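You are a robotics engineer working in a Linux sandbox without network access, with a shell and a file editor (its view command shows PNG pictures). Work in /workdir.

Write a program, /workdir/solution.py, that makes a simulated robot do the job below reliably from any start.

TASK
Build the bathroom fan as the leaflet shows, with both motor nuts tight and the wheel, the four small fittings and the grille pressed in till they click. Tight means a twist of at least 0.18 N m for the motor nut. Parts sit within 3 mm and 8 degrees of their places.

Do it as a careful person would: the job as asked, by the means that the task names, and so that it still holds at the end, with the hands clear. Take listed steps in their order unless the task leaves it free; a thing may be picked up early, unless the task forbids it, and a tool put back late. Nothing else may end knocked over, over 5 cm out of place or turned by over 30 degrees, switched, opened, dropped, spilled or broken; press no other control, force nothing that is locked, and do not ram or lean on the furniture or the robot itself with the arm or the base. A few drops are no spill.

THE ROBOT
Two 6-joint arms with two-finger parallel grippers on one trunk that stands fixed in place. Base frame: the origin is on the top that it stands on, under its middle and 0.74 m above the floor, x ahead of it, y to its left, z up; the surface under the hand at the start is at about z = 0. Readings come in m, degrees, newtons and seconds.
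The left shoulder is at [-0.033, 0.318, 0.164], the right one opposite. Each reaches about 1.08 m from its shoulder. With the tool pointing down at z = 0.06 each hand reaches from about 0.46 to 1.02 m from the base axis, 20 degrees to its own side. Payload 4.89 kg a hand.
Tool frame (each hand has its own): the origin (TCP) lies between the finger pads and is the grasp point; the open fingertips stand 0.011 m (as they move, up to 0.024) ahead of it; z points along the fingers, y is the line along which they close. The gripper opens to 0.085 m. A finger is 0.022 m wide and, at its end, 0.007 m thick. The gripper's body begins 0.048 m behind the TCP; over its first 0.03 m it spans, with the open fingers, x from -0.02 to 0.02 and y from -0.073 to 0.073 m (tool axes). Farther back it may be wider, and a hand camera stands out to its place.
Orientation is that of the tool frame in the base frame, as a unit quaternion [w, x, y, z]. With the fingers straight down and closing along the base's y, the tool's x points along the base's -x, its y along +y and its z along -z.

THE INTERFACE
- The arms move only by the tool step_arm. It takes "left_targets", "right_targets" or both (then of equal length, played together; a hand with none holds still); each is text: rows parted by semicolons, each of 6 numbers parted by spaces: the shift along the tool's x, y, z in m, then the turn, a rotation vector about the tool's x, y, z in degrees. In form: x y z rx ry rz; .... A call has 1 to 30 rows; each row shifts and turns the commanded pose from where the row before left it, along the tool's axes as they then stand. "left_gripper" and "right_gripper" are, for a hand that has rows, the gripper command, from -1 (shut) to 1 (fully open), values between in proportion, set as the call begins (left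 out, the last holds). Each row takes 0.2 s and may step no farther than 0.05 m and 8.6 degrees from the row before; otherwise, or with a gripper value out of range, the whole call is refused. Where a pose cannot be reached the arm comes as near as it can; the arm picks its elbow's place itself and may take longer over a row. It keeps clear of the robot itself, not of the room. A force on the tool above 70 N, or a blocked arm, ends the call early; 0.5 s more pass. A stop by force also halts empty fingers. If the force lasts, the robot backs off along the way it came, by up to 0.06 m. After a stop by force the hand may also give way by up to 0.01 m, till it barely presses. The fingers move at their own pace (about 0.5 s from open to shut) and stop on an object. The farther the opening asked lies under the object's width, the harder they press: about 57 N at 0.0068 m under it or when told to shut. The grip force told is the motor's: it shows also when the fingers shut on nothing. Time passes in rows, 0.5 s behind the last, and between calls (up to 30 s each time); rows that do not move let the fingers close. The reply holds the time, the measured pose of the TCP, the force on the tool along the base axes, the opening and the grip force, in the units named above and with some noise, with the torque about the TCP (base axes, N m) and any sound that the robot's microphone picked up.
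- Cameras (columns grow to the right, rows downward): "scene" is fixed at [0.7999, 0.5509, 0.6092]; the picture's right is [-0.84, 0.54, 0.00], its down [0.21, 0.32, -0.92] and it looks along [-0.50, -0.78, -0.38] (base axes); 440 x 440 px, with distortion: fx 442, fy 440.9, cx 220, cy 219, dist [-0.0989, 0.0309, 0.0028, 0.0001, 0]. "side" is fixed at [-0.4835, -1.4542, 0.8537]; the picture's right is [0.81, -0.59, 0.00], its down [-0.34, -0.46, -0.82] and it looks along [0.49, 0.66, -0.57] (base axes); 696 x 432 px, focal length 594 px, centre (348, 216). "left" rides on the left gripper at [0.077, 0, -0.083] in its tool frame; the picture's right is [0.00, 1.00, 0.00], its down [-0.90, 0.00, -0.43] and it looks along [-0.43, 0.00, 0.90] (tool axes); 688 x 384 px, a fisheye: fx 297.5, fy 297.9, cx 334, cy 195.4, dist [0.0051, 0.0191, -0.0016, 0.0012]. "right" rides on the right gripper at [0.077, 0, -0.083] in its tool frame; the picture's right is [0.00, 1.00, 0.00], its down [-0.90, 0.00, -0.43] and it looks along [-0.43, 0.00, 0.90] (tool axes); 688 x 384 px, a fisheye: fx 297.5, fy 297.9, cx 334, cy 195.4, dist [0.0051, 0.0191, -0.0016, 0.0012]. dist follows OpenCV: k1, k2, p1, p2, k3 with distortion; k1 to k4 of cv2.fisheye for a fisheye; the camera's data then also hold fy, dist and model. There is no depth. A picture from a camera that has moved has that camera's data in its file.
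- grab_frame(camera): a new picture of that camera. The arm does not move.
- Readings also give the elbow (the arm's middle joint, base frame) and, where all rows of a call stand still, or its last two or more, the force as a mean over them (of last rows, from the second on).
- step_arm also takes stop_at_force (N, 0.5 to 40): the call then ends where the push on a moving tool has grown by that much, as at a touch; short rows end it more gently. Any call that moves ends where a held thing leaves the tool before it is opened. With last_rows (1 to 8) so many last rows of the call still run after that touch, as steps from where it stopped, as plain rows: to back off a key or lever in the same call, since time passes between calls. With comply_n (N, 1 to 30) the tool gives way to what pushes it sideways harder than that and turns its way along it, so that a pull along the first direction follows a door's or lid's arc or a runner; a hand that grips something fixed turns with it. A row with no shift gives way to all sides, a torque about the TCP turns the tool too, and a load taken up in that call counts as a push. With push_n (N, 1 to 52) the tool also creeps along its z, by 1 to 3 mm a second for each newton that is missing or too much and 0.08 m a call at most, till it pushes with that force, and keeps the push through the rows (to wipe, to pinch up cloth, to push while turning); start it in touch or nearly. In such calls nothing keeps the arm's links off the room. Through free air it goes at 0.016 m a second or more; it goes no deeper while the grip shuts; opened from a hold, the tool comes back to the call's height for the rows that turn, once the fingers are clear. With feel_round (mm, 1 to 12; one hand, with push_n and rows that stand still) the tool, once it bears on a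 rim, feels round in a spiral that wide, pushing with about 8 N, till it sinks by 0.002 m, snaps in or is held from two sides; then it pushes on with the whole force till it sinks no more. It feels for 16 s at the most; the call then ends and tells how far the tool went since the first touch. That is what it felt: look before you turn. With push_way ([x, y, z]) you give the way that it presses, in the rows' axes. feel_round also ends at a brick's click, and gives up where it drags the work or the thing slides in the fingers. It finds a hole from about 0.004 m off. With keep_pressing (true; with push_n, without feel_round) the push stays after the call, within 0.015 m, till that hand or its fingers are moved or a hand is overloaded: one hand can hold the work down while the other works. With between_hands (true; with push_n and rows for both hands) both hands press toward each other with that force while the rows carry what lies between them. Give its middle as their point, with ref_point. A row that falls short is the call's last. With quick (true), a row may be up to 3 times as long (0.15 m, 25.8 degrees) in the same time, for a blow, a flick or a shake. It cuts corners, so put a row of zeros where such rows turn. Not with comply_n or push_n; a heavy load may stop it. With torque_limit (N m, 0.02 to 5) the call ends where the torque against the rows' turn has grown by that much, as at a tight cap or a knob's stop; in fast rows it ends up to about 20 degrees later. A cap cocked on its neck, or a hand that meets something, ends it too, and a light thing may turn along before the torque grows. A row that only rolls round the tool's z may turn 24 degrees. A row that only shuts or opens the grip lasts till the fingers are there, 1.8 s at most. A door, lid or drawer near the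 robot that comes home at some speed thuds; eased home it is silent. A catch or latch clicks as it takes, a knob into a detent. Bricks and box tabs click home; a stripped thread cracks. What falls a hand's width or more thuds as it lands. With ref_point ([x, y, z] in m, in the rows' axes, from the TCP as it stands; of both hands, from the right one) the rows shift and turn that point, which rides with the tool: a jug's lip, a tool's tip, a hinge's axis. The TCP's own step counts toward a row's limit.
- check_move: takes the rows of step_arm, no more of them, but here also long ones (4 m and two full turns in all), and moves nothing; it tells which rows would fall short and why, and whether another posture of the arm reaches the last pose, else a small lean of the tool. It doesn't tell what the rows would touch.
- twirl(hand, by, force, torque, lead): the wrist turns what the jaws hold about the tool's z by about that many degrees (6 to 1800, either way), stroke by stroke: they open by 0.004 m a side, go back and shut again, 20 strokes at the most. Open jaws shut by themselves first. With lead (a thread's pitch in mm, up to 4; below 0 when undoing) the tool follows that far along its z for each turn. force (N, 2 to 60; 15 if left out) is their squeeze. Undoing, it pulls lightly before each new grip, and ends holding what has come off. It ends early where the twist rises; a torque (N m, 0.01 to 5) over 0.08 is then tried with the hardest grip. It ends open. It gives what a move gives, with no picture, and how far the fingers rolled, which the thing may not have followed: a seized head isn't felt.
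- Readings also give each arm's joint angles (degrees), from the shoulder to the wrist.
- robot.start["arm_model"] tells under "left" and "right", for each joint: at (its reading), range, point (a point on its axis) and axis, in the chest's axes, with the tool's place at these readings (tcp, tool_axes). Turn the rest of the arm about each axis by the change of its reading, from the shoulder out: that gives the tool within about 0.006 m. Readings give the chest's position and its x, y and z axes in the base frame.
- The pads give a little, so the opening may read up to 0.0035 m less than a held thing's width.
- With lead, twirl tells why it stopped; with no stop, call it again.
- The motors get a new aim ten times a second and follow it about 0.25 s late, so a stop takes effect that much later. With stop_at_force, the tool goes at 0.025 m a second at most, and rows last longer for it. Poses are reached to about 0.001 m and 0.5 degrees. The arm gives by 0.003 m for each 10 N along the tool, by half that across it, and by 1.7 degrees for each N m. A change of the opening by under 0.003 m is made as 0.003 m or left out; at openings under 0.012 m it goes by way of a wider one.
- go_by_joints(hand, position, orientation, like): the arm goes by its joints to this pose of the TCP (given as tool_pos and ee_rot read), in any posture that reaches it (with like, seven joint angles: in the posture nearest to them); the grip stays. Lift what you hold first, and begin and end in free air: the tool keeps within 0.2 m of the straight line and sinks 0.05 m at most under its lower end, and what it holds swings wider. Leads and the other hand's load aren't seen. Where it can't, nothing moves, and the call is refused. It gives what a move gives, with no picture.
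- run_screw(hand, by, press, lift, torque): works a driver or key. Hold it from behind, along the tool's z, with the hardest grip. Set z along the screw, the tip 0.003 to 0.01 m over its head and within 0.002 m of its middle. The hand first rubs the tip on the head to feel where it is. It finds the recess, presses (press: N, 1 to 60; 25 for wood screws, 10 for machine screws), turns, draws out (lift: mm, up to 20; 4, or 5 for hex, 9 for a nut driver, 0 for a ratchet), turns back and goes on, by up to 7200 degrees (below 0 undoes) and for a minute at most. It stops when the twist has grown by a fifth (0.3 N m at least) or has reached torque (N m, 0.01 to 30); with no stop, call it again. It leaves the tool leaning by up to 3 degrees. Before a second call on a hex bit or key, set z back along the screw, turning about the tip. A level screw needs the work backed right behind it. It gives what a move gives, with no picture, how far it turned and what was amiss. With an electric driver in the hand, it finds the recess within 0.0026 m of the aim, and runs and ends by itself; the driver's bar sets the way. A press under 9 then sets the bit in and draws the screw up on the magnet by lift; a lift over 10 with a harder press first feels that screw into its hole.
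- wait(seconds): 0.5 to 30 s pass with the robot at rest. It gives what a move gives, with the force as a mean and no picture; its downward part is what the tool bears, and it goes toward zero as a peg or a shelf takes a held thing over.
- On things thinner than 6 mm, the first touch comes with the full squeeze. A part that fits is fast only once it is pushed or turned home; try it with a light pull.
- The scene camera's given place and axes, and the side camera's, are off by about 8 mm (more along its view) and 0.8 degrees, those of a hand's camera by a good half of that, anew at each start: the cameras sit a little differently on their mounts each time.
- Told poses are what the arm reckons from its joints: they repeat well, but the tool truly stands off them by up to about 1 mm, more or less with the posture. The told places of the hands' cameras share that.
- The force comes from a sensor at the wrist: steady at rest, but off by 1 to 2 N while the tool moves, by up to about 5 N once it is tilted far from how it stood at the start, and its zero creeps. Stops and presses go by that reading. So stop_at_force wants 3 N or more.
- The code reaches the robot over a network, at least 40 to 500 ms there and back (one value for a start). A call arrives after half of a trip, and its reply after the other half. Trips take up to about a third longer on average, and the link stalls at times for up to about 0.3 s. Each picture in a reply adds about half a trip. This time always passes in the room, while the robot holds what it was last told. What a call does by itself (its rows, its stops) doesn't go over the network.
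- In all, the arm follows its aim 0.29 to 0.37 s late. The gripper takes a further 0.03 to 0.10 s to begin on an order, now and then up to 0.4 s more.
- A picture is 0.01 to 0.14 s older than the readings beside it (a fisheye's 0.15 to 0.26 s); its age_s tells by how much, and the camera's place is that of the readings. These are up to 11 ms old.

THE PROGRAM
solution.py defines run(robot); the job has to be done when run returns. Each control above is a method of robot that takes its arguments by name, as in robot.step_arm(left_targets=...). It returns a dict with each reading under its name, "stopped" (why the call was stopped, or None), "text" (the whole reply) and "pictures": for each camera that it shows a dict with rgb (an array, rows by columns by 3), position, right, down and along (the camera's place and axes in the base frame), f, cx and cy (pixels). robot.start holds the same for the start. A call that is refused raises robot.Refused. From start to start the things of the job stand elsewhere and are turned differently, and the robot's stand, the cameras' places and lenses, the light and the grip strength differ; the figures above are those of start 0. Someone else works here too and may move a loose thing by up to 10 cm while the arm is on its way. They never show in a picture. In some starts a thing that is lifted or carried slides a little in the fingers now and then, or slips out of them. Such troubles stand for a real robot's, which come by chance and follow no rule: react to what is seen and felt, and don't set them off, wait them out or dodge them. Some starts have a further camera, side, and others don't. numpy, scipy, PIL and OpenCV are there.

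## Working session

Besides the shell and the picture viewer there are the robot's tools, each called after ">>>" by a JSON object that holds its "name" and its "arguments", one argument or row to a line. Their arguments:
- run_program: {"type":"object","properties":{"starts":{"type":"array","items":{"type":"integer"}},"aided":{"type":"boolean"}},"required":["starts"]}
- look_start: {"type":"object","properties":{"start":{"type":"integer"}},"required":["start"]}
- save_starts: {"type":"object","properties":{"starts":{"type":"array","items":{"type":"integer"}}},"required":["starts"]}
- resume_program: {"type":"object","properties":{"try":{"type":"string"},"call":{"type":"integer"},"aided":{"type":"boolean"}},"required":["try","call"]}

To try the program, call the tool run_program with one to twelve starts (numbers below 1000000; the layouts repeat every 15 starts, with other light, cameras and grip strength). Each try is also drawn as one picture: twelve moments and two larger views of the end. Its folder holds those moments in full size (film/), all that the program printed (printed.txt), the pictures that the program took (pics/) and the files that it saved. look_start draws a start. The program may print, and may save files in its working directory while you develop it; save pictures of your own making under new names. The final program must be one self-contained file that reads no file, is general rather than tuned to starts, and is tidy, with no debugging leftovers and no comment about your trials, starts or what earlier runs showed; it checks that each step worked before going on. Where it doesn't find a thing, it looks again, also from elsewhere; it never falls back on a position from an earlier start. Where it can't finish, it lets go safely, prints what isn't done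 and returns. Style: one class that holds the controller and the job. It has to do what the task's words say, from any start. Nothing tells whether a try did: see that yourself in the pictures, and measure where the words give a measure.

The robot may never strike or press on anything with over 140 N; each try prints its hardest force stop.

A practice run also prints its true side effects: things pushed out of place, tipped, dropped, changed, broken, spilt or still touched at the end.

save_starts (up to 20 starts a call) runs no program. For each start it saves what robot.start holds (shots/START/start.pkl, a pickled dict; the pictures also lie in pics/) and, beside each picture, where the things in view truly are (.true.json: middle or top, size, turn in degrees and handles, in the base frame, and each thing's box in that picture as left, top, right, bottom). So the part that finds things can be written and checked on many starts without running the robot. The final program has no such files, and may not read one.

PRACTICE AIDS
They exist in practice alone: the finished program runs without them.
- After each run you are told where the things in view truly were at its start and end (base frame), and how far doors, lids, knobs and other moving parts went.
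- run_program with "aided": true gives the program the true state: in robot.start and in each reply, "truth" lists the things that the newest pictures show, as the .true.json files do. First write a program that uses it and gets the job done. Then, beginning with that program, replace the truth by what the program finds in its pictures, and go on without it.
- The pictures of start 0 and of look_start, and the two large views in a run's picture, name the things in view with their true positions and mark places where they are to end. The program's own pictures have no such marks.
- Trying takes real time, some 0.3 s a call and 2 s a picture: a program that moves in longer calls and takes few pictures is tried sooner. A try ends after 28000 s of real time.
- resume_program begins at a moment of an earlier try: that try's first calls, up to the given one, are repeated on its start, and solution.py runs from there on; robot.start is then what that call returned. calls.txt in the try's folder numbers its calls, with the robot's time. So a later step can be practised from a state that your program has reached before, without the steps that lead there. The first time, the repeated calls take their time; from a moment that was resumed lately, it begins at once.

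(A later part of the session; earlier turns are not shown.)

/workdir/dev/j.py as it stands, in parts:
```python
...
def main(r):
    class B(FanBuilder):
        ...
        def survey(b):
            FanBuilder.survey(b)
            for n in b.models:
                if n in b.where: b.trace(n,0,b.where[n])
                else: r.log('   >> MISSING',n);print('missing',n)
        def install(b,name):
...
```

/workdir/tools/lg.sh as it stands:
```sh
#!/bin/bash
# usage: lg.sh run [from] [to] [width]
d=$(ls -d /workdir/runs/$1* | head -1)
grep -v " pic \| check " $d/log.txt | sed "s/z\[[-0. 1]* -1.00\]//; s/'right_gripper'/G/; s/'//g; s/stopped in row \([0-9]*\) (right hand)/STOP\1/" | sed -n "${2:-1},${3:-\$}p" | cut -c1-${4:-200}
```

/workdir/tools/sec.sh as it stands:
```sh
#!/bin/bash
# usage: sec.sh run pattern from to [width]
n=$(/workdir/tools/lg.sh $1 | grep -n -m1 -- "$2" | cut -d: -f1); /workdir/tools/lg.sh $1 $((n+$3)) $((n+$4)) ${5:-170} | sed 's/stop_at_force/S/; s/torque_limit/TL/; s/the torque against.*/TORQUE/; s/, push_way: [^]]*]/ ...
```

>>> {"name": "run_program", "arguments": {
  "starts": [0,1,2,3,4,5,6,7,9,12,13,14],
  "aided": true
}}

```text
start 0: the program ran to its end; ended at 774 s after 512 calls; force stops 0; side effects: none; picture: runs/022_start0/film.png
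truly, at the start (base frame, m): fan housing middle [0.35, -0.568, 0.041], turned -86.0 degrees; motor mount middle [0.095, -0.319, 0.006], turned -152.0 degrees; fan motor middle [0.325, -0.855, 0.038], turned -90.0 degrees; motor mount middle [0.083, -0.178, 0.006], turned 159.0 degrees; duct collar middle [0.44, -0.949, 0.051], turned -124.0 degrees; motor nut middle [0.265, -0.13, 0.008], turned -90.0 degrees; motor capacitor middle [0.308, -0.976, 0.019], turned -60.0 degrees; motor nut middle [0.233, -0.373, 0.014], turned 159.0 degrees; blower wheel middle [0.432, -0.825, 0.019], turned -90.0 degrees; fan grille middle [0.383, -0.3, 0.023], turned -90.0 degrees; fan receptacle middle [0.242, -0.805, 0.021], turned -90.0 degrees; cable gland middle [0.147, -0.971, 0.014], turned 29.0 degrees; humidity sensor middle [0.242, -0.97, 0.022], turned -90.0 degrees; orange crew t-shirt middle [0.192, 0.143, 0.044], its own corners (two of the hem, then the upper outer ends) [[0.098, 0.135, 0.003], [0.202, 0.162, 0.002], [0.111, 0.014, 0.012], [0.123, 0.202, 0.001]], the middle of its top edge [0.302, 0.111, 0.004], 12% lying open; fan parts board middle [0.35, -0.89, 0.006], turned -90.0 degrees; fan grille board middle [0.35, -0.3, 0.006], turned -90.0 degrees
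truly, at the end (base frame, m): fan housing middle [0.348, -0.569, 0.041], turned -86.0 degrees; motor mount middle [0.352, -0.626, 0.026], turned -164.0 degrees; fan motor middle [0.348, -0.566, 0.04], turned -86.0 degrees; motor mount middle [0.344, -0.503, 0.026], turned 12.0 degrees; duct collar middle [0.355, -0.687, 0.048], turned -86.0 degrees; motor nut middle [0.344, -0.503, 0.042], turned 145.0 degrees; motor capacitor middle [0.415, -0.501, 0.059], turned 30.0 degrees; motor nut middle [0.352, -0.627, 0.042], turned 61.0 degrees; blower wheel middle [0.348, -0.566, 0.067], turned -86.0 degrees; fan grille middle [0.348, -0.565, 0.092], turned -86.0 degrees; fan receptacle middle [0.274, -0.51, 0.055], turned -87.0 degrees; cable gland middle [0.282, -0.629, 0.054], turned 77.0 degrees; humidity sensor middle [0.422, -0.62, 0.056], turned -86.0 degrees; fan leaflet middle [0.618, -0.555, 0.133], turned -89.0 degrees; fan grille board middle [0.35, -0.3, 0.006], turned -90.0 degrees; fan parts board middle [0.35, -0.89, 0.006], turned -90.0 degrees
The fan is built.

start 1: the program ran to its end; ended at 1178 s after 629 calls; force stops 0; side effects: none; picture: runs/022_start1/film.png
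truly, at the start (base frame, m): fan housing middle [0.355, -0.613, 0.041], turned -82.0 degrees; motor mount middle [0.096, -0.297, 0.006], turned 83.0 degrees; fan motor middle [0.33, -0.859, 0.038], turned -88.0 degrees; motor mount middle [0.271, -0.143, 0.006], turned -10.0 degrees; duct collar middle [0.441, -0.959, 0.051], turned -88.0 degrees; motor nut middle [0.186, -0.282, 0.008], turned -165.0 degrees; motor capacitor middle [0.349, -1.007, 0.019], turned 153.0 degrees; motor nut middle [0.233, -0.39, 0.014], turned -90.0 degrees; blower wheel middle [0.435, -0.825, 0.019], turned -88.0 degrees; fan grille middle [0.383, -0.3, 0.023], turned -90.0 degrees; fan receptacle middle [0.263, -0.815, 0.016], turned -142.0 degrees; cable gland middle [0.117, -0.946, 0.014], turned 61.0 degrees; humidity sensor middle [0.251, -0.977, 0.022], turned -88.0 degrees; fan parts board middle [0.356, -0.893, 0.006], turned -88.0 degrees; orange crew t-shirt middle [0.192, 0.143, 0.044], its own corners (two of the hem, then the upper outer ends) [[0.098, 0.135, 0.003], [0.202, 0.162, 0.002], [0.111, 0.014, 0.012], [0.123, 0.202, 0.001]], the middle of its top edge [0.302, 0.111, 0.004], 12% lying open
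truly, at the end (base frame, m): fan housing middle [0.355, -0.612, 0.041], turned -82.0 degrees; motor mount middle [0.346, -0.547, 0.026], turned -45.0 degrees; fan motor middle [0.354, -0.607, 0.04], turned -82.0 degrees; motor mount middle [0.363, -0.669, 0.026], turned 0.0 degrees; duct collar middle [0.441, -0.959, 0.051], turned -88.0 degrees; motor nut middle [0.346, -0.546, 0.042], turned 16.0 degrees; motor capacitor middle [0.349, -1.005, 0.019], turned 83.0 degrees; motor nut middle [0.271, -0.317, 0.019], turned -95.0 degrees; blower wheel middle [0.435, -0.825, 0.019], turned -88.0 degrees; fan grille middle [0.386, -0.3, 0.023], turned -90.0 degrees; fan receptacle middle [0.263, -0.815, 0.016], turned -142.0 degrees; cable gland middle [0.117, -0.946, 0.014], turned 61.0 degrees; humidity sensor middle [0.251, -0.977, 0.022], turned -88.0 degrees; fan leaflet middle [0.629, -0.576, 0.133], turned -92.0 degrees; fan parts board middle [0.356, -0.893, 0.006], turned -88.0 degrees; fan grille board middle [0.352, -0.3, 0.006], turned -90.0 degrees
nut 1: it has left the fingers
nut 1: it is no longer there
nut 2: it has left the fingers
nut 2: there is no room to take it
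nut 2: there is no room to take it
missing mount 1
missing mount 2
missing motor
missing nut 1
nut 2: there is no room to take it
nut 2: there is no room to take it
nut 2: there is no room to take it
missing mount 1
missing mount 2
missing motor
missing nut 1
nut 2: it is no longer there
nut 2: there is no room to take it
nut 2: there is no room to take it
missing mount 1
missing mount 2
missing motor
missing nut 1
nut 2: there is no room to take it
Not done: nut 2, wheel, gland, receptacle, sensor, capacitor, collar, grille

start 2: the program ran to its end; ended at 887 s after 545 calls; force stops 0; side effects: none; picture: runs/022_start2/film.png
truly, at the start (base frame, m): fan housing middle [0.348, -0.606, 0.041], turned -94.0 degrees; motor mount middle [0.284, -0.141, 0.006], turned -20.0 degrees; fan motor middle [0.332, -0.846, 0.038], turned 93.0 degrees; motor mount middle [0.241, -0.147, 0.006], turned -10.0 degrees; duct collar middle [0.427, -0.976, 0.051], turned 1.0 degrees; motor nut middle [0.221, -0.195, 0.014], turned 149.0 degrees; motor capacitor middle [0.371, -1.005, 0.019], turned 128.0 degrees; motor nut middle [0.241, -0.358, 0.014], turned -84.0 degrees; blower wheel middle [0.43, -0.833, 0.019], turned -87.0 degrees; fan grille middle [0.383, -0.3, 0.023], turned -90.0 degrees; fan receptacle middle [0.251, -0.796, 0.016], turned 68.0 degrees; cable gland middle [0.217, -0.92, 0.02], turned -57.0 degrees; humidity sensor middle [0.249, -0.989, 0.022], turned -87.0 degrees; fan parts board middle [0.352, -0.903, 0.006], turned -87.0 degrees; orange crew t-shirt middle [0.192, 0.143, 0.044], its own corners (two of the hem, then the upper outer ends) [[0.098, 0.135, 0.003], [0.202, 0.162, 0.002], [0.111, 0.014, 0.012], [0.123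, 0.202, 0.001]], the middle of its top edge [0.302, 0.111, 0.004], 12% lying open; fan grille board middle [0.35, -0.3, 0.006], turned -90.0 degrees
truly, at the end (base frame, m): fan housing middle [0.345, -0.604, 0.041], turned -94.0 degrees; motor mount middle [0.35, -0.538, 0.026], turned 168.0 degrees; fan motor middle [0.345, -0.6, 0.04], turned 86.0 degrees; motor mount middle [0.34, -0.662, 0.026], turned -4.0 degrees; duct collar middle [0.335, -0.722, 0.048], turned -94.0 degrees; motor nut middle [0.351, -0.538, 0.042], turned 15.0 degrees; motor capacitor middle [0.421, -0.546, 0.059], turned -45.0 degrees; motor nut middle [0.341, -0.662, 0.042], turned 176.0 degrees; blower wheel middle [0.345, -0.6, 0.067], turned -91.0 degrees; fan grille middle [0.346, -0.6, 0.092], turned -94.0 degrees; fan receptacle middle [0.281, -0.535, 0.055], turned 86.0 degrees; cable gland middle [0.271, -0.654, 0.054], turned -20.0 degrees; humidity sensor middle [0.411, -0.665, 0.056], turned -94.0 degrees; fan leaflet middle [0.629, -0.569, 0.133], turned -92.0 degrees; fan grille board middle [0.35, -0.3, 0.006], turned -90.0 degrees; fan parts board middle [0.352, -0.903, 0.006], turned -87.0 degrees
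The fan is built.

start 3: the program ran to its end; ended at 870 s after 531 calls; force stops 0; side effects: none; picture: runs/022_start3/film.png
truly, at the start (base frame, m): fan housing middle [0.334, -0.601, 0.041], turned 24.0 degrees; motor mount middle [0.139, -0.232, 0.006], turned 101.0 degrees; fan motor middle [0.325, -0.855, 0.038], turned -90.0 degrees; motor mount middle [0.254, -0.141, 0.006], turned -61.0 degrees; duct collar middle [0.453, -0.975, 0.051], turned 70.0 degrees; motor nut middle [0.185, -0.312, 0.008], turned 155.0 degrees; motor capacitor middle [0.344, -0.981, 0.019], turned 123.0 degrees; motor nut middle [0.233, -0.39, 0.014], turned -90.0 degrees; blower wheel middle [0.432, -0.825, 0.019], turned -90.0 degrees; fan grille middle [0.383, -0.3, 0.023], turned -90.0 degrees; fan receptacle middle [0.242, -0.805, 0.021], turned -90.0 degrees; cable gland middle [0.128, -0.917, 0.014], turned -32.0 degrees; humidity sensor middle [0.28, -0.97, 0.016], turned -90.0 degrees; fan parts board middle [0.35, -0.89, 0.006], turned -90.0 degrees
truly, at the end (base frame, m): fan housing middle [0.333, -0.602, 0.041], turned 23.0 degrees; motor mount middle [0.386, -0.58, 0.026], turned 64.0 degrees; fan motor middle [0.329, -0.603, 0.04], turned 24.0 degrees; motor mount middle [0.271, -0.628, 0.026], turned -127.0 degrees; duct collar middle [0.441, -0.555, 0.048], turned 23.0 degrees; motor nut middle [0.386, -0.579, 0.042], turned 121.0 degrees; motor capacitor middle [0.246, -0.564, 0.059], turned 84.0 degrees; motor nut middle [0.272, -0.628, 0.042], turned -94.0 degrees; blower wheel middle [0.329, -0.603, 0.067], turned -97.0 degrees; fan grille middle [0.329, -0.604, 0.092], turned -157.0 degrees; fan receptacle middle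 [0.302, -0.692, 0.055], turned -157.0 degrees; cable gland middle [0.412, -0.644, 0.054], turned -38.0 degrees; humidity sensor middle [0.356, -0.515, 0.056], turned 23.0 degrees; fan leaflet middle [0.623, -0.565, 0.133], turned -89.0 degrees; fan parts board middle [0.35, -0.89, 0.006], turned -90.0 degrees; fan grille board middle [0.352, -0.3, 0.006], turned -90.0 degrees
grille: the hand did not get through
The fan is built.

start 4: the program ran to its end; ended at 1171 s after 624 calls; force stops 0; side effects: none; picture: runs/022_start4/film.png
truly, at the start (base frame, m): fan housing middle [0.304, -0.58, 0.041], turned 168.0 degrees; motor mount middle [0.245, -0.334, 0.012], turned -18.0 degrees; fan motor middle [0.325, -0.855, 0.038], turned -90.0 degrees; motor mount middle [0.271, -0.143, 0.006], turned 65.0 degrees; duct collar middle [0.423, -0.99, 0.051], turned -67.0 degrees; motor nut middle [0.081, -0.28, 0.008], turned -176.0 degrees; motor capacitor middle [0.281, -0.985, 0.019], turned 47.0 degrees; motor nut middle [0.233, -0.39, 0.014], turned -90.0 degrees; blower wheel middle [0.436, -0.81, 0.019], turned 101.0 degrees; fan grille middle [0.383, -0.3, 0.023], turned -90.0 degrees; fan receptacle middle [0.272, -0.808, 0.016], turned -57.0 degrees; cable gland middle [0.132, -0.864, 0.014], turned -53.0 degrees; humidity sensor middle [0.242, -0.97, 0.022], turned -90.0 degrees; fan parts board middle [0.35, -0.89, 0.006], turned -90.0 degrees; orange crew t-shirt middle [0.192, 0.143, 0.044], its own corners (two of the hem, then the upper outer ends) [[0.098, 0.135, 0.003], [0.202, 0.162, 0.002], [0.111, 0.014, 0.012], [0.123, 0.202, 0.001]], the middle of its top edge [0.302, 0.111, 0.004], 12% lying open; fan grille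 board middle [0.35, -0.3, 0.006], turned -90.0 degrees
truly, at the end (base frame, m): fan housing middle [0.302, -0.581, 0.041], turned 168.0 degrees; motor mount middle [0.245, -0.568, 0.026], turned -75.0 degrees; fan motor middle [0.306, -0.582, 0.04], turned -12.0 degrees; motor mount middle [0.366, -0.595, 0.026], turned -51.0 degrees; duct collar middle [0.186, -0.556, 0.048], turned 168.0 degrees; motor nut middle [0.245, -0.568, 0.042], turned 57.0 degrees; motor capacitor middle [0.349, -0.664, 0.059], turned 89.0 degrees; motor nut middle [0.366, -0.595, 0.042], turned -170.0 degrees; blower wheel middle [0.306, -0.582, 0.067], turned 104.0 degrees; fan grille middle [0.306, -0.582, 0.092], turned 168.0 degrees; fan receptacle middle [0.38, -0.526, 0.055], turned -12.0 degrees; cable gland middle [0.262, -0.5, 0.054], turned -112.0 degrees; humidity sensor middle [0.232, -0.637, 0.056], turned 167.0 degrees; fan leaflet middle [0.627, -0.593, 0.133], turned -91.0 degrees; fan grille board middle [0.35, -0.3, 0.006], turned -90.0 degrees; fan parts board middle [0.35, -0.89, 0.006], turned -90.0 degrees
motor: it has left the fingers
capacitor: it is no longer there
grille: the hand did not get through
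The fan is built.

start 5: the program ran to its end; ended at 417 s after 249 calls; force stops 0; side effects: none; picture: runs/022_start5/film.png
truly, at the start (base frame, m): fan housing middle [0.355, -0.595, 0.041], turned 150.0 degrees; motor mount middle [0.126, -0.295, 0.006], turned 92.0 degrees; fan motor middle [0.325, -0.855, 0.038], turned -90.0 degrees; motor mount middle [0.265, -0.147, 0.006], turned 105.0 degrees; duct collar middle [0.438, -0.96, 0.051], turned 27.0 degrees; motor nut middle [0.065, -0.302, 0.008], turned -29.0 degrees; motor capacitor middle [0.355, -0.982, 0.019], turned 118.0 degrees; motor nut middle [0.233, -0.39, 0.014], turned -90.0 degrees; blower wheel middle [0.432, -0.825, 0.019], turned -90.0 degrees; fan grille middle [0.383, -0.3, 0.023], turned -90.0 degrees; fan receptacle middle [0.303, -0.972, 0.016], turned 24.0 degrees; cable gland middle [0.229, -0.902, 0.02], turned -171.0 degrees; humidity sensor middle [0.242, -0.97, 0.022], turned -90.0 degrees; fan parts board middle [0.35, -0.89, 0.006], turned -90.0 degrees; fan grille board middle [0.35, -0.3, 0.006], turned -90.0 degrees
truly, at the end (base frame, m): fan housing middle [0.354, -0.594, 0.041], turned 150.0 degrees; motor mount middle [0.304, -0.565, 0.026], turned 48.0 degrees; fan motor middle [0.358, -0.596, 0.04], turned -29.0 degrees; motor mount middle [0.411, -0.627, 0.026], turned -13.0 degrees; duct collar middle [0.438, -0.96, 0.051], turned 27.0 degrees; motor nut middle [0.04, -0.211, 0.008], turned -34.0 degrees; motor capacitor middle [0.353, -0.983, 0.019], turned -151.0 degrees; motor nut middle [0.412, -0.627, 0.042], turned 171.0 degrees; blower wheel middle [0.432, -0.825, 0.019], turned -90.0 degrees; fan grille middle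 [0.383, -0.3, 0.023], turned -90.0 degrees; fan receptacle middle [0.303, -0.972, 0.016], turned 24.0 degrees; cable gland middle [0.229, -0.902, 0.02], turned -171.0 degrees; humidity sensor middle [0.242, -0.97, 0.022], turned -90.0 degrees; fan grille board middle [0.35, -0.3, 0.006], turned -90.0 degrees; orange crew t-shirt middle [0.192, 0.143, 0.044], its own corners (two of the hem, then the upper outer ends) [[0.098, 0.135, 0.003], [0.202, 0.162, 0.002], [0.111, 0.014, 0.012], [0.123, 0.202, 0.001]], the middle of its top edge [0.302, 0.111, 0.004], 12% lying open
nut 2: the hand did not get through
nut 2: the hand did not get through
nut 2: the hand did not get through
nut 2: the hand did not get through
nut 2: the hand did not get through
nut 2: the hand did not get through
nut 2: the hand did not get through
nut 2: the hand did not get through
nut 2: the hand did not get through
nut 2: the hand did not get through
Not done: nut 2, wheel, gland, receptacle, sensor, capacitor, collar, grille

start 6: the program ran to its end; ended at 1082 s after 614 calls; force stops 0; side effects: none; picture: runs/022_start6/film.png
truly, at the start (base frame, m): fan housing middle [0.357, -0.603, 0.041], turned 151.0 degrees; motor mount middle [0.097, -0.281, 0.006], turned -108.0 degrees; fan motor middle [0.325, -0.855, 0.038], turned -90.0 degrees; motor mount middle [0.216, -0.136, 0.006], turned 100.0 degrees; duct collar middle [0.416, -0.974, 0.051], turned 1.0 degrees; motor nut middle [0.063, -0.194, 0.008], turned 177.0 degrees; motor capacitor middle [0.334, -1.004, 0.019], turned 40.0 degrees; motor nut middle [0.233, -0.39, 0.014], turned -90.0 degrees; blower wheel middle [0.434, -0.859, 0.019], turned 92.0 degrees; fan grille middle [0.383,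 -0.3, 0.023], turned -90.0 degrees; fan receptacle middle [0.242, -0.805, 0.021], turned -90.0 degrees; cable gland middle [0.169, -0.895, 0.014], turned -75.0 degrees; humidity sensor middle [0.25, -1.003, 0.016], turned 1.0 degrees; orange crew t-shirt middle [0.192, 0.143, 0.044], its own corners (two of the hem, then the upper outer ends) [[0.098, 0.135, 0.003], [0.202, 0.162, 0.002], [0.111, 0.014, 0.012], [0.123, 0.202, 0.001]], the middle of its top edge [0.302, 0.111, 0.004], 12% lying open; fan parts board middle [0.35, -0.89, 0.006], turned -90.0 degrees; fan grille board middle [0.35, -0.3, 0.006], turned -90.0 degrees
truly, at the end (base frame, m): fan housing middle [0.357, -0.604, 0.041], turned 150.0 degrees; motor mount middle [0.307, -0.574, 0.026], turned -178.0 degrees; fan motor middle [0.361, -0.606, 0.04], turned -30.0 degrees; motor mount middle [0.414, -0.638, 0.026], turned -15.0 degrees; duct collar middle [0.256, -0.544, 0.048], turned 150.0 degrees; motor nut middle [0.307, -0.574, 0.042], turned 55.0 degrees; motor capacitor middle [0.378, -0.696, 0.059], turned -108.0 degrees; motor nut middle [0.414, -0.637, 0.042], turned 141.0 degrees; blower wheel middle [0.361, -0.606, 0.067], turned 91.0 degrees; fan grille middle [0.361, -0.606, 0.092], turned 149.0 degrees; fan receptacle middle [0.448, -0.576, 0.055], turned 150.0 degrees; cable gland middle [0.345, -0.515, 0.054], turned -136.0 degrees; humidity sensor middle [0.274, -0.636, 0.056], turned -30.0 degrees; fan leaflet middle [0.629, -0.557, 0.133], turned -92.0 degrees; fan parts board middle [0.35, -0.89, 0.006], turned -90.0 degrees; fan grille board middle [0.35, -0.3, 0.006], turned -90.0 degrees
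capacitor: the fingers met something on their way down
capacitor: the fingers met something on their way down
capacitor: the fingers met something on their way down
missing mount 1
missing mount 2
missing motor
missing nut 1
missing nut 2
missing wheel
missing gland
missing receptacle
missing sensor
grille: the hand did not get through
The fan is built.

start 7: the program ran to its end; ended at 822 s after 550 calls; force stops 0; side effects: none; picture: runs/022_start7/film.png
truly, at the start (base frame, m): fan housing middle [0.368, -0.596, 0.041], turned -88.0 degrees; motor mount middle [0.16, -0.139, 0.006], turned 84.0 degrees; fan motor middle [0.325, -0.855, 0.038], turned -90.0 degrees; motor mount middle [0.253, -0.135, 0.006], turned 65.0 degrees; duct collar middle [0.408, -0.93, 0.051], turned 94.0 degrees; motor nut middle [0.19, -0.278, 0.01], turned 24.0 degrees; motor capacitor middle [0.284, -0.966, 0.019], turned 117.0 degrees; motor nut middle [0.232, -0.394, 0.014], turned -90.0 degrees; blower wheel middle [0.432, -0.825, 0.019], turned -90.0 degrees; fan grille middle [0.383, -0.305, 0.023], turned -90.0 degrees; fan receptacle middle [0.24, -0.791, 0.016], turned 76.0 degrees; cable gland middle [0.15, -0.845, 0.014], turned 135.0 degrees; humidity sensor middle [0.242, -0.97, 0.022], turned -90.0 degrees; fan parts board middle [0.35, -0.89, 0.006], turned -90.0 degrees; fan grille board middle [0.35, -0.305, 0.006], turned -90.0 degrees
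truly, at the end (base frame, m): fan housing middle [0.368, -0.593, 0.041], turned -88.0 degrees; motor mount middle [0.366, -0.527, 0.026], turned -82.0 degrees; fan motor middle [0.368, -0.588, 0.04], turned -88.0 degrees; motor mount middle [0.371, -0.651, 0.026], turned -5.0 degrees; duct collar middle [0.374, -0.711, 0.048], turned -88.0 degrees; motor nut middle [0.37, -0.651, 0.042], turned -73.0 degrees; motor capacitor middle [0.436, -0.526, 0.059], turned -167.0 degrees; motor nut middle [0.366, -0.527, 0.042], turned 159.0 degrees; blower wheel middle [0.368, -0.588, 0.067], turned -75.0 degrees; fan grille middle [0.368, -0.589, 0.092], turned -88.0 degrees; fan receptacle middle [0.296, -0.532, 0.055], turned 92.0 degrees; cable gland middle [0.3, -0.652, 0.054], turned -146.0 degrees; humidity sensor middle [0.44, -0.646, 0.056], turned -88.0 degrees; fan leaflet middle [0.626, -0.557, 0.133], turned -93.0 degrees; fan grille board middle [0.35, -0.305, 0.006], turned -90.0 degrees; fan parts board middle [0.35, -0.89, 0.006], turned -90.0 degrees
wheel: the fingers met something on their way down
The fan is built.

start 9: the program ran to its end; ended at 893 s after 799 calls; force stops 0; side effects: none; picture: runs/022_start9/film.png
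truly, at the start (base frame, m): fan housing middle [0.349, -0.59, 0.041], turned 76.0 degrees; motor mount middle [0.292, -0.14, 0.006], turned 68.0 degrees; fan motor middle [0.325, -0.855, 0.038], turned -90.0 degrees; motor mount middle [0.139, -0.148, 0.006], turned 96.0 degrees; duct collar middle [0.406, -0.951, 0.051], turned 144.0 degrees; motor nut middle [0.087, -0.268, 0.008], turned -43.0 degrees; motor capacitor middle [0.29, -0.987, 0.019], turned 123.0 degrees; motor nut middle [0.233, -0.39, 0.014], turned -90.0 degrees; blower wheel middle [0.432, -0.825, 0.019], turned -90.0 degrees; fan grille middle [0.383, -0.3, 0.023], turned -90.0 degrees; fan receptacle middle [0.269, -0.779, 0.016], turned -178.0 degrees; cable gland middle [0.066, -0.941, 0.014], turned 150.0 degrees; humidity sensor middle [0.242, -0.97, 0.022], turned -90.0 degrees; fan parts board middle [0.35, -0.89, 0.006], turned -90.0 degrees; orange crew t-shirt middle [0.192, 0.143, 0.044], its own corners (two of the hem, then the upper outer ends) [[0.098, 0.135, 0.003], [0.202, 0.162, 0.002], [0.111, 0.014, 0.012], [0.123, 0.202, 0.001]], the middle of its top edge [0.302, 0.111, 0.004], 12% lying open; fan grille board middle [0.35, -0.3, 0.006], turned -90.0 degrees
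truly, at the end (base frame, m): fan housing middle [0.348, -0.591, 0.041], turned 76.0 degrees; motor mount middle [0.332, -0.655, 0.026], turned -100.0 degrees; fan motor middle [0.347, -0.597, 0.04], turned -104.0 degrees; motor mount middle [0.363, -0.536, 0.026], turned 8.0 degrees; duct collar middle [0.406, -0.951, 0.051], turned 144.0 degrees; motor nut middle [0.024, -0.091, 0.013], turned 121.0 degrees; motor capacitor middle [0.292, -0.986, 0.019], turned 37.0 degrees; motor nut middle [0.332, -0.656, 0.042], turned 156.0 degrees; blower wheel middle [0.432, -0.825, 0.019], turned -90.0 degrees; fan grille middle [0.383, -0.3, 0.023], turned -90.0 degrees; fan receptacle middle [0.269, -0.779, 0.016], turned -177.0 degrees; cable gland middle [0.066, -0.941, 0.014], turned 150.0 degrees; humidity sensor middle [0.242, -0.97, 0.022], turned -90.0 degrees; orange crew t-shirt middle [0.192, 0.143, 0.044], its own corners (two of the hem, then the upper outer ends) [[0.098, 0.135, 0.003], [0.202, 0.162, 0.002], [0.111, 0.014, 0.012], [0.123, 0.202, 0.001]], the middle of its top edge [0.302, 0.111, 0.004], 12% lying open
nut 2: there is no room to take it
nut 2: there is no room to take it
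nut 2: there is no room to take it
missing mount 1
missing mount 2
missing motor
missing nut 1
nut 2: there is no room to take it
nut 2: there is no room to take it
nut 2: there is no room to take it
missing mount 1
missing mount 2
missing motor
missing nut 1
nut 2: no view of that place is within reach
nut 2: no view of that place is within reach
nut 2: no view of that place is within reach
missing mount 1
missing mount 2
missing motor
missing nut 1
nut 2: no view of that place is within reach
Not done: nut 2, wheel, gland, receptacle, sensor, capacitor, collar, grille

start 12: the program ran to its end; ended at 895 s after 732 calls; force stops 0; side effects: none; picture: runs/022_start12/film.png
truly, at the start (base frame, m): fan housing middle [0.293, -0.583, 0.041], turned -161.0 degrees; motor mount middle [0.138, -0.256, 0.006], turned 50.0 degrees; fan motor middle [0.325, -0.855, 0.038], turned -90.0 degrees; motor mount middle [0.132, -0.133, 0.006], turned -79.0 degrees; duct collar middle [0.462, -0.975, 0.051], turned -66.0 degrees; motor nut middle [0.073, -0.255, 0.008], turned 145.0 degrees; motor capacitor middle [0.355, -0.993, 0.019], turned -3.0 degrees; motor nut middle [0.233, -0.39, 0.014], turned -90.0 degrees; blower wheel middle [0.432, -0.825, 0.019], turned -90.0 degrees; fan grille middle [0.383, -0.3, 0.023], turned -90.0 degrees; fan receptacle middle [0.273, -0.78, 0.016], turned 109.0 degrees; cable gland middle [0.124, -0.866, 0.014], turned 47.0 degrees; humidity sensor middle [0.234, -0.992, 0.016], turned -42.0 degrees; fan parts board middle [0.35, -0.89, 0.006], turned -90.0 degrees
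truly, at the end (base frame, m): fan housing middle [0.293, -0.583, 0.041], turned -161.0 degrees; motor mount middle [0.239, -0.601, 0.026], turned -34.0 degrees; fan motor middle [0.298, -0.581, 0.04], turned 19.0 degrees; motor mount middle [0.356, -0.561, 0.026], turned -164.0 degrees; duct collar middle [0.462, -0.975, 0.051], turned -66.0 degrees; motor nut middle [0.023, -0.089, 0.013], turned 120.0 degrees; motor capacitor middle [0.357, -0.994, 0.019], turned -22.0 degrees; motor nut middle [0.233, -0.39, 0.014], turned -90.0 degrees; blower wheel middle [0.432, -0.825, 0.019], turned -90.0 degrees; fan grille middle [0.383, -0.3, 0.023], turned -90.0 degrees; fan receptacle middle [0.273, -0.78, 0.016], turned 109.0 degrees; cable gland middle [0.124, -0.866, 0.014], turned 47.0 degrees; humidity sensor middle [0.234, -0.992, 0.016], turned -42.0 degrees; orange crew t-shirt middle [0.192, 0.143, 0.044], its own corners (two of the hem, then the upper outer ends) [[0.098, 0.135, 0.003], [0.202, 0.162, 0.002], [0.111, 0.014, 0.012], [0.123, 0.202, 0.001]], the middle of its top edge [0.302, 0.111, 0.004], 12% lying open
nut 1: there is no room to take it
nut 1: there is no room to take it
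nut 1: there is no room to take it
missing mount 1
missing mount 2
missing motor
nut 1: there is no room to take it
nut 1: there is no room to take it
nut 1: there is no room to take it
missing mount 1
missing mount 2
missing motor
nut 1: no view of that place is within reach
nut 1: no view of that place is within reach
nut 1: no view of that place is within reach
missing mount 1
missing mount 2
missing motor
nut 1: no view of that place is within reach
Not done: nut 1, nut 2, wheel, gland, receptacle, sensor, capacitor, collar, grille

start 13: the program ran to its end; ended at 965 s after 526 calls; force stops 1, the hardest at 87 N; side effects: none; picture: runs/022_start13/film.png
truly, at the start (base frame, m): fan housing middle [0.315, -0.605, 0.041], turned -17.0 degrees; motor mount middle [0.156, -0.316, 0.006], turned 145.0 degrees; fan motor middle [0.325, -0.855, 0.038], turned -90.0 degrees; motor mount middle [0.285, -0.133, 0.006], turned -116.0 degrees; duct collar middle [0.41, -0.951, 0.051], turned -88.0 degrees; motor nut middle [0.16, -0.148, 0.008], turned -167.0 degrees; motor capacitor middle [0.325, -0.982, 0.025], turned -90.0 degrees; motor nut middle [0.246, -0.371, 0.014], turned 171.0 degrees; blower wheel middle [0.432, -0.825, 0.019], turned -90.0 degrees; fan grille middle [0.383, -0.3, 0.023], turned -90.0 degrees; fan receptacle middle [0.232, -0.825, 0.016], turned 119.0 degrees; cable gland middle [0.156, -0.889, 0.014], turned 56.0 degrees; humidity sensor middle [0.268, -0.967, 0.016], turned -110.0 degrees; fan parts board middle [0.35, -0.89, 0.006], turned -90.0 degrees; orange crew t-shirt middle [0.192, 0.143, 0.044], its own corners (two of the hem, then the upper outer ends) [[0.098, 0.135, 0.003], [0.202, 0.162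, 0.002], [0.111, 0.014, 0.012], [0.123, 0.202, 0.001]], the middle of its top edge [0.302, 0.111, 0.004], 12% lying open; fan grille board middle [0.35, -0.3, 0.006], turned -90.0 degrees
truly, at the end (base frame, m): fan housing middle [0.313, -0.604, 0.041], turned -17.0 degrees; motor mount middle [0.25, -0.584, 0.026], turned 128.0 degrees; fan motor middle [0.308, -0.602, 0.04], turned -16.0 degrees; motor mount middle [0.367, -0.62, 0.026], turned 151.0 degrees; duct collar middle [0.426, -0.637, 0.048], turned -17.0 degrees; motor nut middle [0.368, -0.62, 0.042], turned 151.0 degrees; motor capacitor middle [0.271, -0.519, 0.059], turned -107.0 degrees; motor nut middle [0.249, -0.585, 0.042], turned 71.0 degrees; blower wheel middle [0.308, -0.602, 0.067], turned -108.0 degrees; fan grille middle [0.309, -0.603, 0.092], turned 163.0 degrees; fan receptacle middle [0.231, -0.653, 0.055], turned 163.0 degrees; cable gland middle [0.346, -0.687, 0.054], turned 24.0 degrees; humidity sensor middle [0.386, -0.553, 0.056], turned 163.0 degrees; fan parts board middle [0.35, -0.89, 0.006], turned -90.0 degrees; fan leaflet middle [0.627, -0.459, 0.133], turned -87.0 degrees; fan grille board middle [0.35, -0.3, 0.006], turned -90.0 degrees
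grille: the hand did not get through
The fan is built.

start 14: the program ran to its end; ended at 3640 s after 2381 calls; force stops 0; side effects: none; picture: runs/022_start14/film.png
truly, at the start (base frame, m): fan housing middle [0.317, -0.599, 0.041], turned -40.0 degrees; motor mount middle [0.134, -0.251, 0.006], turned -34.0 degrees; fan motor middle [0.325, -0.855, 0.038], turned -90.0 degrees; motor mount middle [0.271, -0.141, 0.006], turned 92.0 degrees; duct collar middle [0.432, -0.959, 0.051], turned -90.0 degrees; motor nut middle [0.187, -0.163, 0.008], turned -77.0 degrees; motor capacitor middle [0.325, -0.982, 0.025], turned -90.0 degrees; motor nut middle [0.233, -0.39, 0.014], turned -90.0 degrees; blower wheel middle [0.432, -0.825, 0.019], turned -90.0 degrees; fan grille middle [0.372, -0.302, 0.023], turned 0.0 degrees; fan receptacle middle [0.242, -0.805, 0.021], turned -90.0 degrees; cable gland middle [0.13, -0.985, 0.014], turned 30.0 degrees; humidity sensor middle [0.264, -1.0, 0.016], turned 168.0 degrees; fan parts board middle [0.35, -0.89, 0.006], turned -90.0 degrees
truly, at the end (base frame, m): fan housing middle [0.315, -0.595, 0.041], turned -40.0 degrees; motor mount middle [0.36, -0.632, 0.026], turned 55.0 degrees; fan motor middle [0.311, -0.592, 0.04], turned -39.0 degrees; motor mount middle [0.264, -0.554, 0.026], turned -3.0 degrees; duct collar middle [0.406, -0.671, 0.048], turned -40.0 degrees; motor nut middle [0.264, -0.553, 0.042], turned -175.0 degrees; motor capacitor middle [0.311, -0.5, 0.059], turned -24.0 degrees; motor nut middle [0.36, -0.632, 0.042], turned 99.0 degrees; blower wheel middle [0.311, -0.592, 0.067], turned -100.0 degrees; fan grille middle [0.312, -0.592, 0.092], turned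 -40.0 degrees; fan receptacle middle [0.221, -0.608, 0.055], turned 141.0 degrees; cable gland middle [0.314, -0.684, 0.054], turned -14.0 degrees; humidity sensor middle [0.403, -0.576, 0.056], turned -39.0 degrees; fan leaflet middle [0.628, -0.613, 0.133], turned -91.0 degrees; fan grille board middle [0.35, -0.3, 0.006], turned -90.0 degrees; fan parts board middle [0.35, -0.89, 0.006], turned -90.0 degrees
nut 2: it has left the fingers
nut 2: no grip on it suits its seat
nut 2: it is no longer there
missing mount 1
missing mount 2
missing motor
missing nut 1
nut 2: no grip on it suits its seat
nut 2: no grip on it suits its seat
nut 2: it has left the fingers
missing mount 1
missing mount 2
missing motor
missing nut 1
grille: the hand did not get through
The fan is built.
```

```bash
cd /workdir; sed -i "s/else: r.log('   >> MISSING',n);print('missing',n)/elif n not in b.fitted: r.log('   >> MISSING',n);print('missing',n)/" dev/j.py; tools/sec.sh 022_start12 "===== nut 1" 0 22 190; echo; tools/sec.sh 022_start5 "===== nut 2" 0 34 230
```

```text
===== nut 1 cpu 42
110 t229 x20 {G: -0.111} [73.4 -224.4 76.5] yaw -269.7 z[0.00 -0.42 -0.91] F [0.2 -1.1 -0.2] Tz 0.01 g 37.7/0
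   >> nut 1 0.9596 [74.1 -254.3 7.6] tilt 180 yaw 90.0 | err [1.1 0.7 -0.4] tilt 0 yaw 145.0
113 t232 x2  [73.5 -190.5 149.4] yaw -269.7 z[0.01 -0.42 -0.91] F [0.2 -1.8 -0.8] Tz -0.02 g 37.7/0
114 t236 x11 {G: 1.0} [40.5 -241.0 148.4] yaw -199.8 z[0.24 -0.08 -0.97] F [0.1 -0.3 -0.1] Tz 0.00 g 85.2/0
   >> nut 1 0.9767 [74.0 -254.5 7.6] tilt 180 yaw 90.0 | err [1.0 0.5 -0.4] tilt 0 yaw 145.0
119 t244 x11 {G: -0.111} [27.1 -227.2 59.5] yaw -210.0 z[0.66 -0.38 -0.64] F [0.4 -2.0 -0.7] Tz 0.14 g 37.9/0
   >> nut 1 0.8109 [73.9 -254.6 7.6] tilt 180 yaw 90.0 | err [0.9 0.4 -0.4] tilt 0 yaw 145.0
132 t253 x1 {G: -0.111} [27.3 -227.4 59.4] yaw -210.0 z[0.66 -0.38 -0.65] F [0.4 -2.0 -0.8] Tz 0.14 g 37.9/0
133 t256 x2 {S: 6} [60.4 -246.6 27.2] yaw -210.0 z[0.66 -0.38 -0.65] F [0.7 -1.8 -0.8] Tz 0.12 g 37.9/0
134 t257 x1 {G: -0.581} [60.4 -246.6 27.2] yaw -209.9 z[0.66 -0.38 -0.64] F [0.4 -1.6 -0.9] Tz 0.12 g 25.9/37
   >> load 0.6457 [74.0 -253.7 8.7] tilt 180 yaw 90.1 slid [-0.1 -0.7 0.1] | err [0.0 0.3 0.7] tilt 1 yaw 145.0
   >> load 0.9722 [74.8 -254.1 6.4] tilt 174 yaw 89.9 slid [-1.3 -0.7 2.3] | err [0.8 -0.1 -1.6] tilt 1 yaw 145.0
136 t260 x1 {S: 12} [55.4 -243.9 32.0] yaw -209.9 z[0.66 -0.38 -0.64] F [0.9 -2.0 -2.3] Tz 0.11 g 25.9/38
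137 t262 x5  [-69.2 -171.3 153.6] yaw -209.9 z[0.66 -0.38 -0.64] F [0.7 -1.9 -1.9] Tz 0.12 g 25.9/37
139 t269 x25  [4.9 -104.0 56.5] yaw 30.1 z[0.62 0.36 -0.69] F [0.7 0.0 0.1] Tz 0.01 g 25.9/38
140 t272 x1 {S: 3.5} [5.0 -103.3 27.0] yaw 30.1 z[0.62 0.36 -0.69] F [0.7 -0.2 1.2] Tz 0.02 g 25.9/37 STOP1: TOUCH
141 t274 x1 {G: -0.205} [5.0 -103.2 27.0] yaw 30.1 z[0.62 0.36 -0.69] F [0.3 0.0 0.8] Tz 0.01 g 33.6/0
142 t275 x3  [5.3 -103.7 146.2] yaw 30.1 z[0.62 0.36 -0.69] F [0.6 0.0 -0.5] Tz -0.03 g 33.6/0
148 t283 x18 {G: -0.111} [42.5 -85.6 82.3] yaw 29.9 z[-0.75 -0.24 -0.61] F [-0.6 0.2 -0.3] Tz 0.09 g 37.7/0
   >> nut 1 0.6721 [24.4 -88.6 12.2] tilt 90 yaw -60.1 | err [1.4 0.4 -0.8] tilt 90 yaw 120.0
155 t288 x2  [42.4 -85.5 150.5] yaw 29.9 z[-0.75 -0.24 -0.62] F [-1.2 -0.1 -1.4] Tz 0.07 g 37.7/0
156 t290 x6 {G: 1.0} [52.0 -69.5 147.7] yaw 40.1 z[-0.20 -0.16 -0.97] F [-0.1 -0.9 -0.1] Tz -0.01 g 84.7/0

===== nut 2 cpu 59
201 t356 x21 {G: -0.111} [64.8 -266.1 70.7] yaw -90.4 z[0.00 -0.50 -0.87] F [0.8 -0.2 -0.4] Tz -0.03 g 38.4/0
   >> nut 2 0.691 [63.5 -301.0 7.6] tilt 0 yaw 180.0 | err [-1.5 1.0 -0.4] tilt 0 yaw -29.0
206 t358 x2  [64.5 -220.7 148.8] yaw -90.2 z[0.00 -0.50 -0.87] F [0.8 -0.4 -1.3] Tz -0.06 g 38.4/0
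207 t364 x24 {G: 1.0} [115.5 -258.6 147.8] yaw 39.7 z[-0.44 -0.37 -0.82] F [1.7 0.0 -0.1] Tz -0.10 g 85.2/0
   >> nut 2 0.6145 [63.7 -301.3 7.6] tilt 0 yaw 180.0 | err [-1.3 0.7 -0.4] tilt 0 yaw -29.0
212 t376 x14 {G: -0.111} [52.4 -257.7 66.1] yaw -256.2 z[0.15 -0.63 -0.76] F [1.6 0.0 0.5] Tz -0.09 g 38.1/0
   >> nut 2 0.6529 [63.6 -301.1 7.6] tilt 0 yaw 180.0 | err [-1.4 0.9 -0.4] tilt 0 yaw -29.0
218 t386 x1 {G: -0.111} [52.3 -257.8 66.3] yaw -256.1 z[0.16 -0.63 -0.76] F [1.5 -0.1 0.4] Tz -0.09 g 38.1/0
219 t386 x1  [52.7 -256.6 66.0] yaw -255.6 z[0.16 -0.62 -0.76] F [1.1 -0.1 0.1] Tz -0.06 g 38.1/0
220 t387 x1  [52.3 -257.8 65.3] yaw -255.2 z[0.16 -0.62 -0.77] F [1.2 0.6 0.4] Tz -0.09 g 38.1/0
221 t390 x2 {S: 6} [60.6 -288.4 27.1] yaw -255.2 z[0.16 -0.62 -0.77] F [1.2 0.5 1.3] Tz -0.07 g 38.1/0
222 t391 x1 {G: -0.581} [60.5 -288.4 27.1] yaw -255.2 z[0.16 -0.62 -0.77] F [0.7 0.3 1.4] Tz -0.05 g 25.2/42
   >> load 0.919 [63.4 -301.1 6.5] tilt 0 yaw 179.8 slid [-0.1 0.5 0.6] | err [-0.6 0.9 -1.5] tilt 0 yaw -29.0
224 t393 x1 {S: 12} [59.1 -283.5 33.1] yaw -255.2 z[0.16 -0.62 -0.77] F [1.6 -0.4 -0.7] Tz -0.09 g 25.2/42
225 t394 x4  [36.2 -198.0 140.4] yaw -255.2 z[0.16 -0.62 -0.77] F [1.8 -0.3 -0.8] Tz -0.14 g 25.2/43 right hand out of reach, approached as far as the arm can: row 4 (row 4: the arm would meet the robots body; short by 0.012 m a
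   >> nut 2 TROUBLE the hand did not get through 0 
226 t395 x1 {S: 15} [36.2 -197.9 140.4] yaw -255.2 z[0.16 -0.62 -0.77] F [1.7 -0.4 -0.7] Tz -0.12 g 25.2/42 right hand out of reach, approached as far as the arm can: row 1 (row 1: the arm would meet the robots body;
227 t396 x1  [36.2 -197.9 140.4] yaw -255.2 z[0.16 -0.62 -0.77] F [1.7 -0.2 -0.9] Tz -0.13 g 25.2/42 right hand out of reach, approached as far as the arm can: row 1 (row 1: the arm would meet the robots body; short by 0.012 m a
   >> nut 2 TROUBLE the hand did not get through 0 
228 t397 x1 {S: 15} [36.2 -197.9 140.4] yaw -255.2 z[0.16 -0.62 -0.77] F [1.7 -0.3 -0.7] Tz -0.13 g 25.2/42 right hand out of reach, approached as far as the arm can: row 1 (row 1: the arm would meet the robots body;
229 t398 x1  [36.2 -197.9 140.4] yaw -255.2 z[0.16 -0.62 -0.77] F [1.5 -0.3 -0.9] Tz -0.11 g 25.2/42 right hand out of reach, approached as far as the arm can: row 1 (row 1: the arm would meet the robots body; short by 0.012 m a
   >> nut 2 TROUBLE the hand did not get through 0 
230 t399 x1 {S: 15} [36.2 -197.9 140.4] yaw -255.2 z[0.16 -0.62 -0.77] F [1.7 -0.3 -0.8] Tz -0.12 g 25.2/43 right hand out of reach, approached as far as the arm can: row 1 (row 1: the arm would meet the robots body;
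231 t400 x1  [36.2 -197.9 140.4] yaw -255.2 z[0.16 -0.62 -0.77] F [1.6 -0.1 -0.9] Tz -0.10 g 25.2/42 right hand out of reach, approached as far as the arm can: row 1 (row 1: the arm would meet the robots body; short by 0.012 m a
   >> nut 2 TROUBLE the hand did not get through 0 
232 t401 x1 {S: 15} [36.2 -197.9 140.4] yaw -255.2 z[0.16 -0.62 -0.77] F [1.8 -0.4 -1.0] Tz -0.12 g 25.2/42 right hand out of reach, approached as far as the arm can: row 1 (row 1: the arm would meet the robots body;
233 t402 x1  [36.2 -197.9 140.4] yaw -255.2 z[0.16 -0.62 -0.77] F [1.5 -0.2 -1.0] Tz -0.09 g 25.2/42 right hand out of reach, approached as far as the arm can: row 1 (row 1: the arm would meet the robots body; short by 0.012 m a
   >> nut 2 TROUBLE the hand did not get through 0 
234 t402 x1 {S: 15} [36.2 -197.9 140.4] yaw -255.2 z[0.16 -0.62 -0.77] F [1.5 -0.2 -0.7] Tz -0.10 g 25.2/42 right hand out of reach, approached as far as the arm can: row 1 (row 1: the arm would meet the robots body;
235 t403 x1  [36.2 -197.9 140.4] yaw -255.2 z[0.16 -0.62 -0.77] F [1.5 -0.2 -0.8] Tz -0.11 g 25.2/42 right hand out of reach, approached as far as the arm can: row 1 (row 1: the arm would meet the robots body; short by 0.012 m a
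   >> nut 2 TROUBLE the hand did not get through 0 
236 t404 x1 {S: 15} [36.2 -197.9 140.4] yaw -255.2 z[0.16 -0.62 -0.77] F [1.7 0.0 -1.0] Tz -0.12 g 25.2/42 right hand out of reach, approached as far as the arm can: row 1 (row 1: the arm would meet the robots body; 
237 t405 x1  [36.2 -197.9 140.4] yaw -255.2 z[0.16 -0.62 -0.77] F [1.7 -0.2 -0.8] Tz -0.11 g 25.2/43 right hand out of reach, approached as far as the arm can: row 1 (row 1: the arm would meet the robots body; short by 0.012 m a
   >> nut 2 TROUBLE the hand did not get through 0 
```

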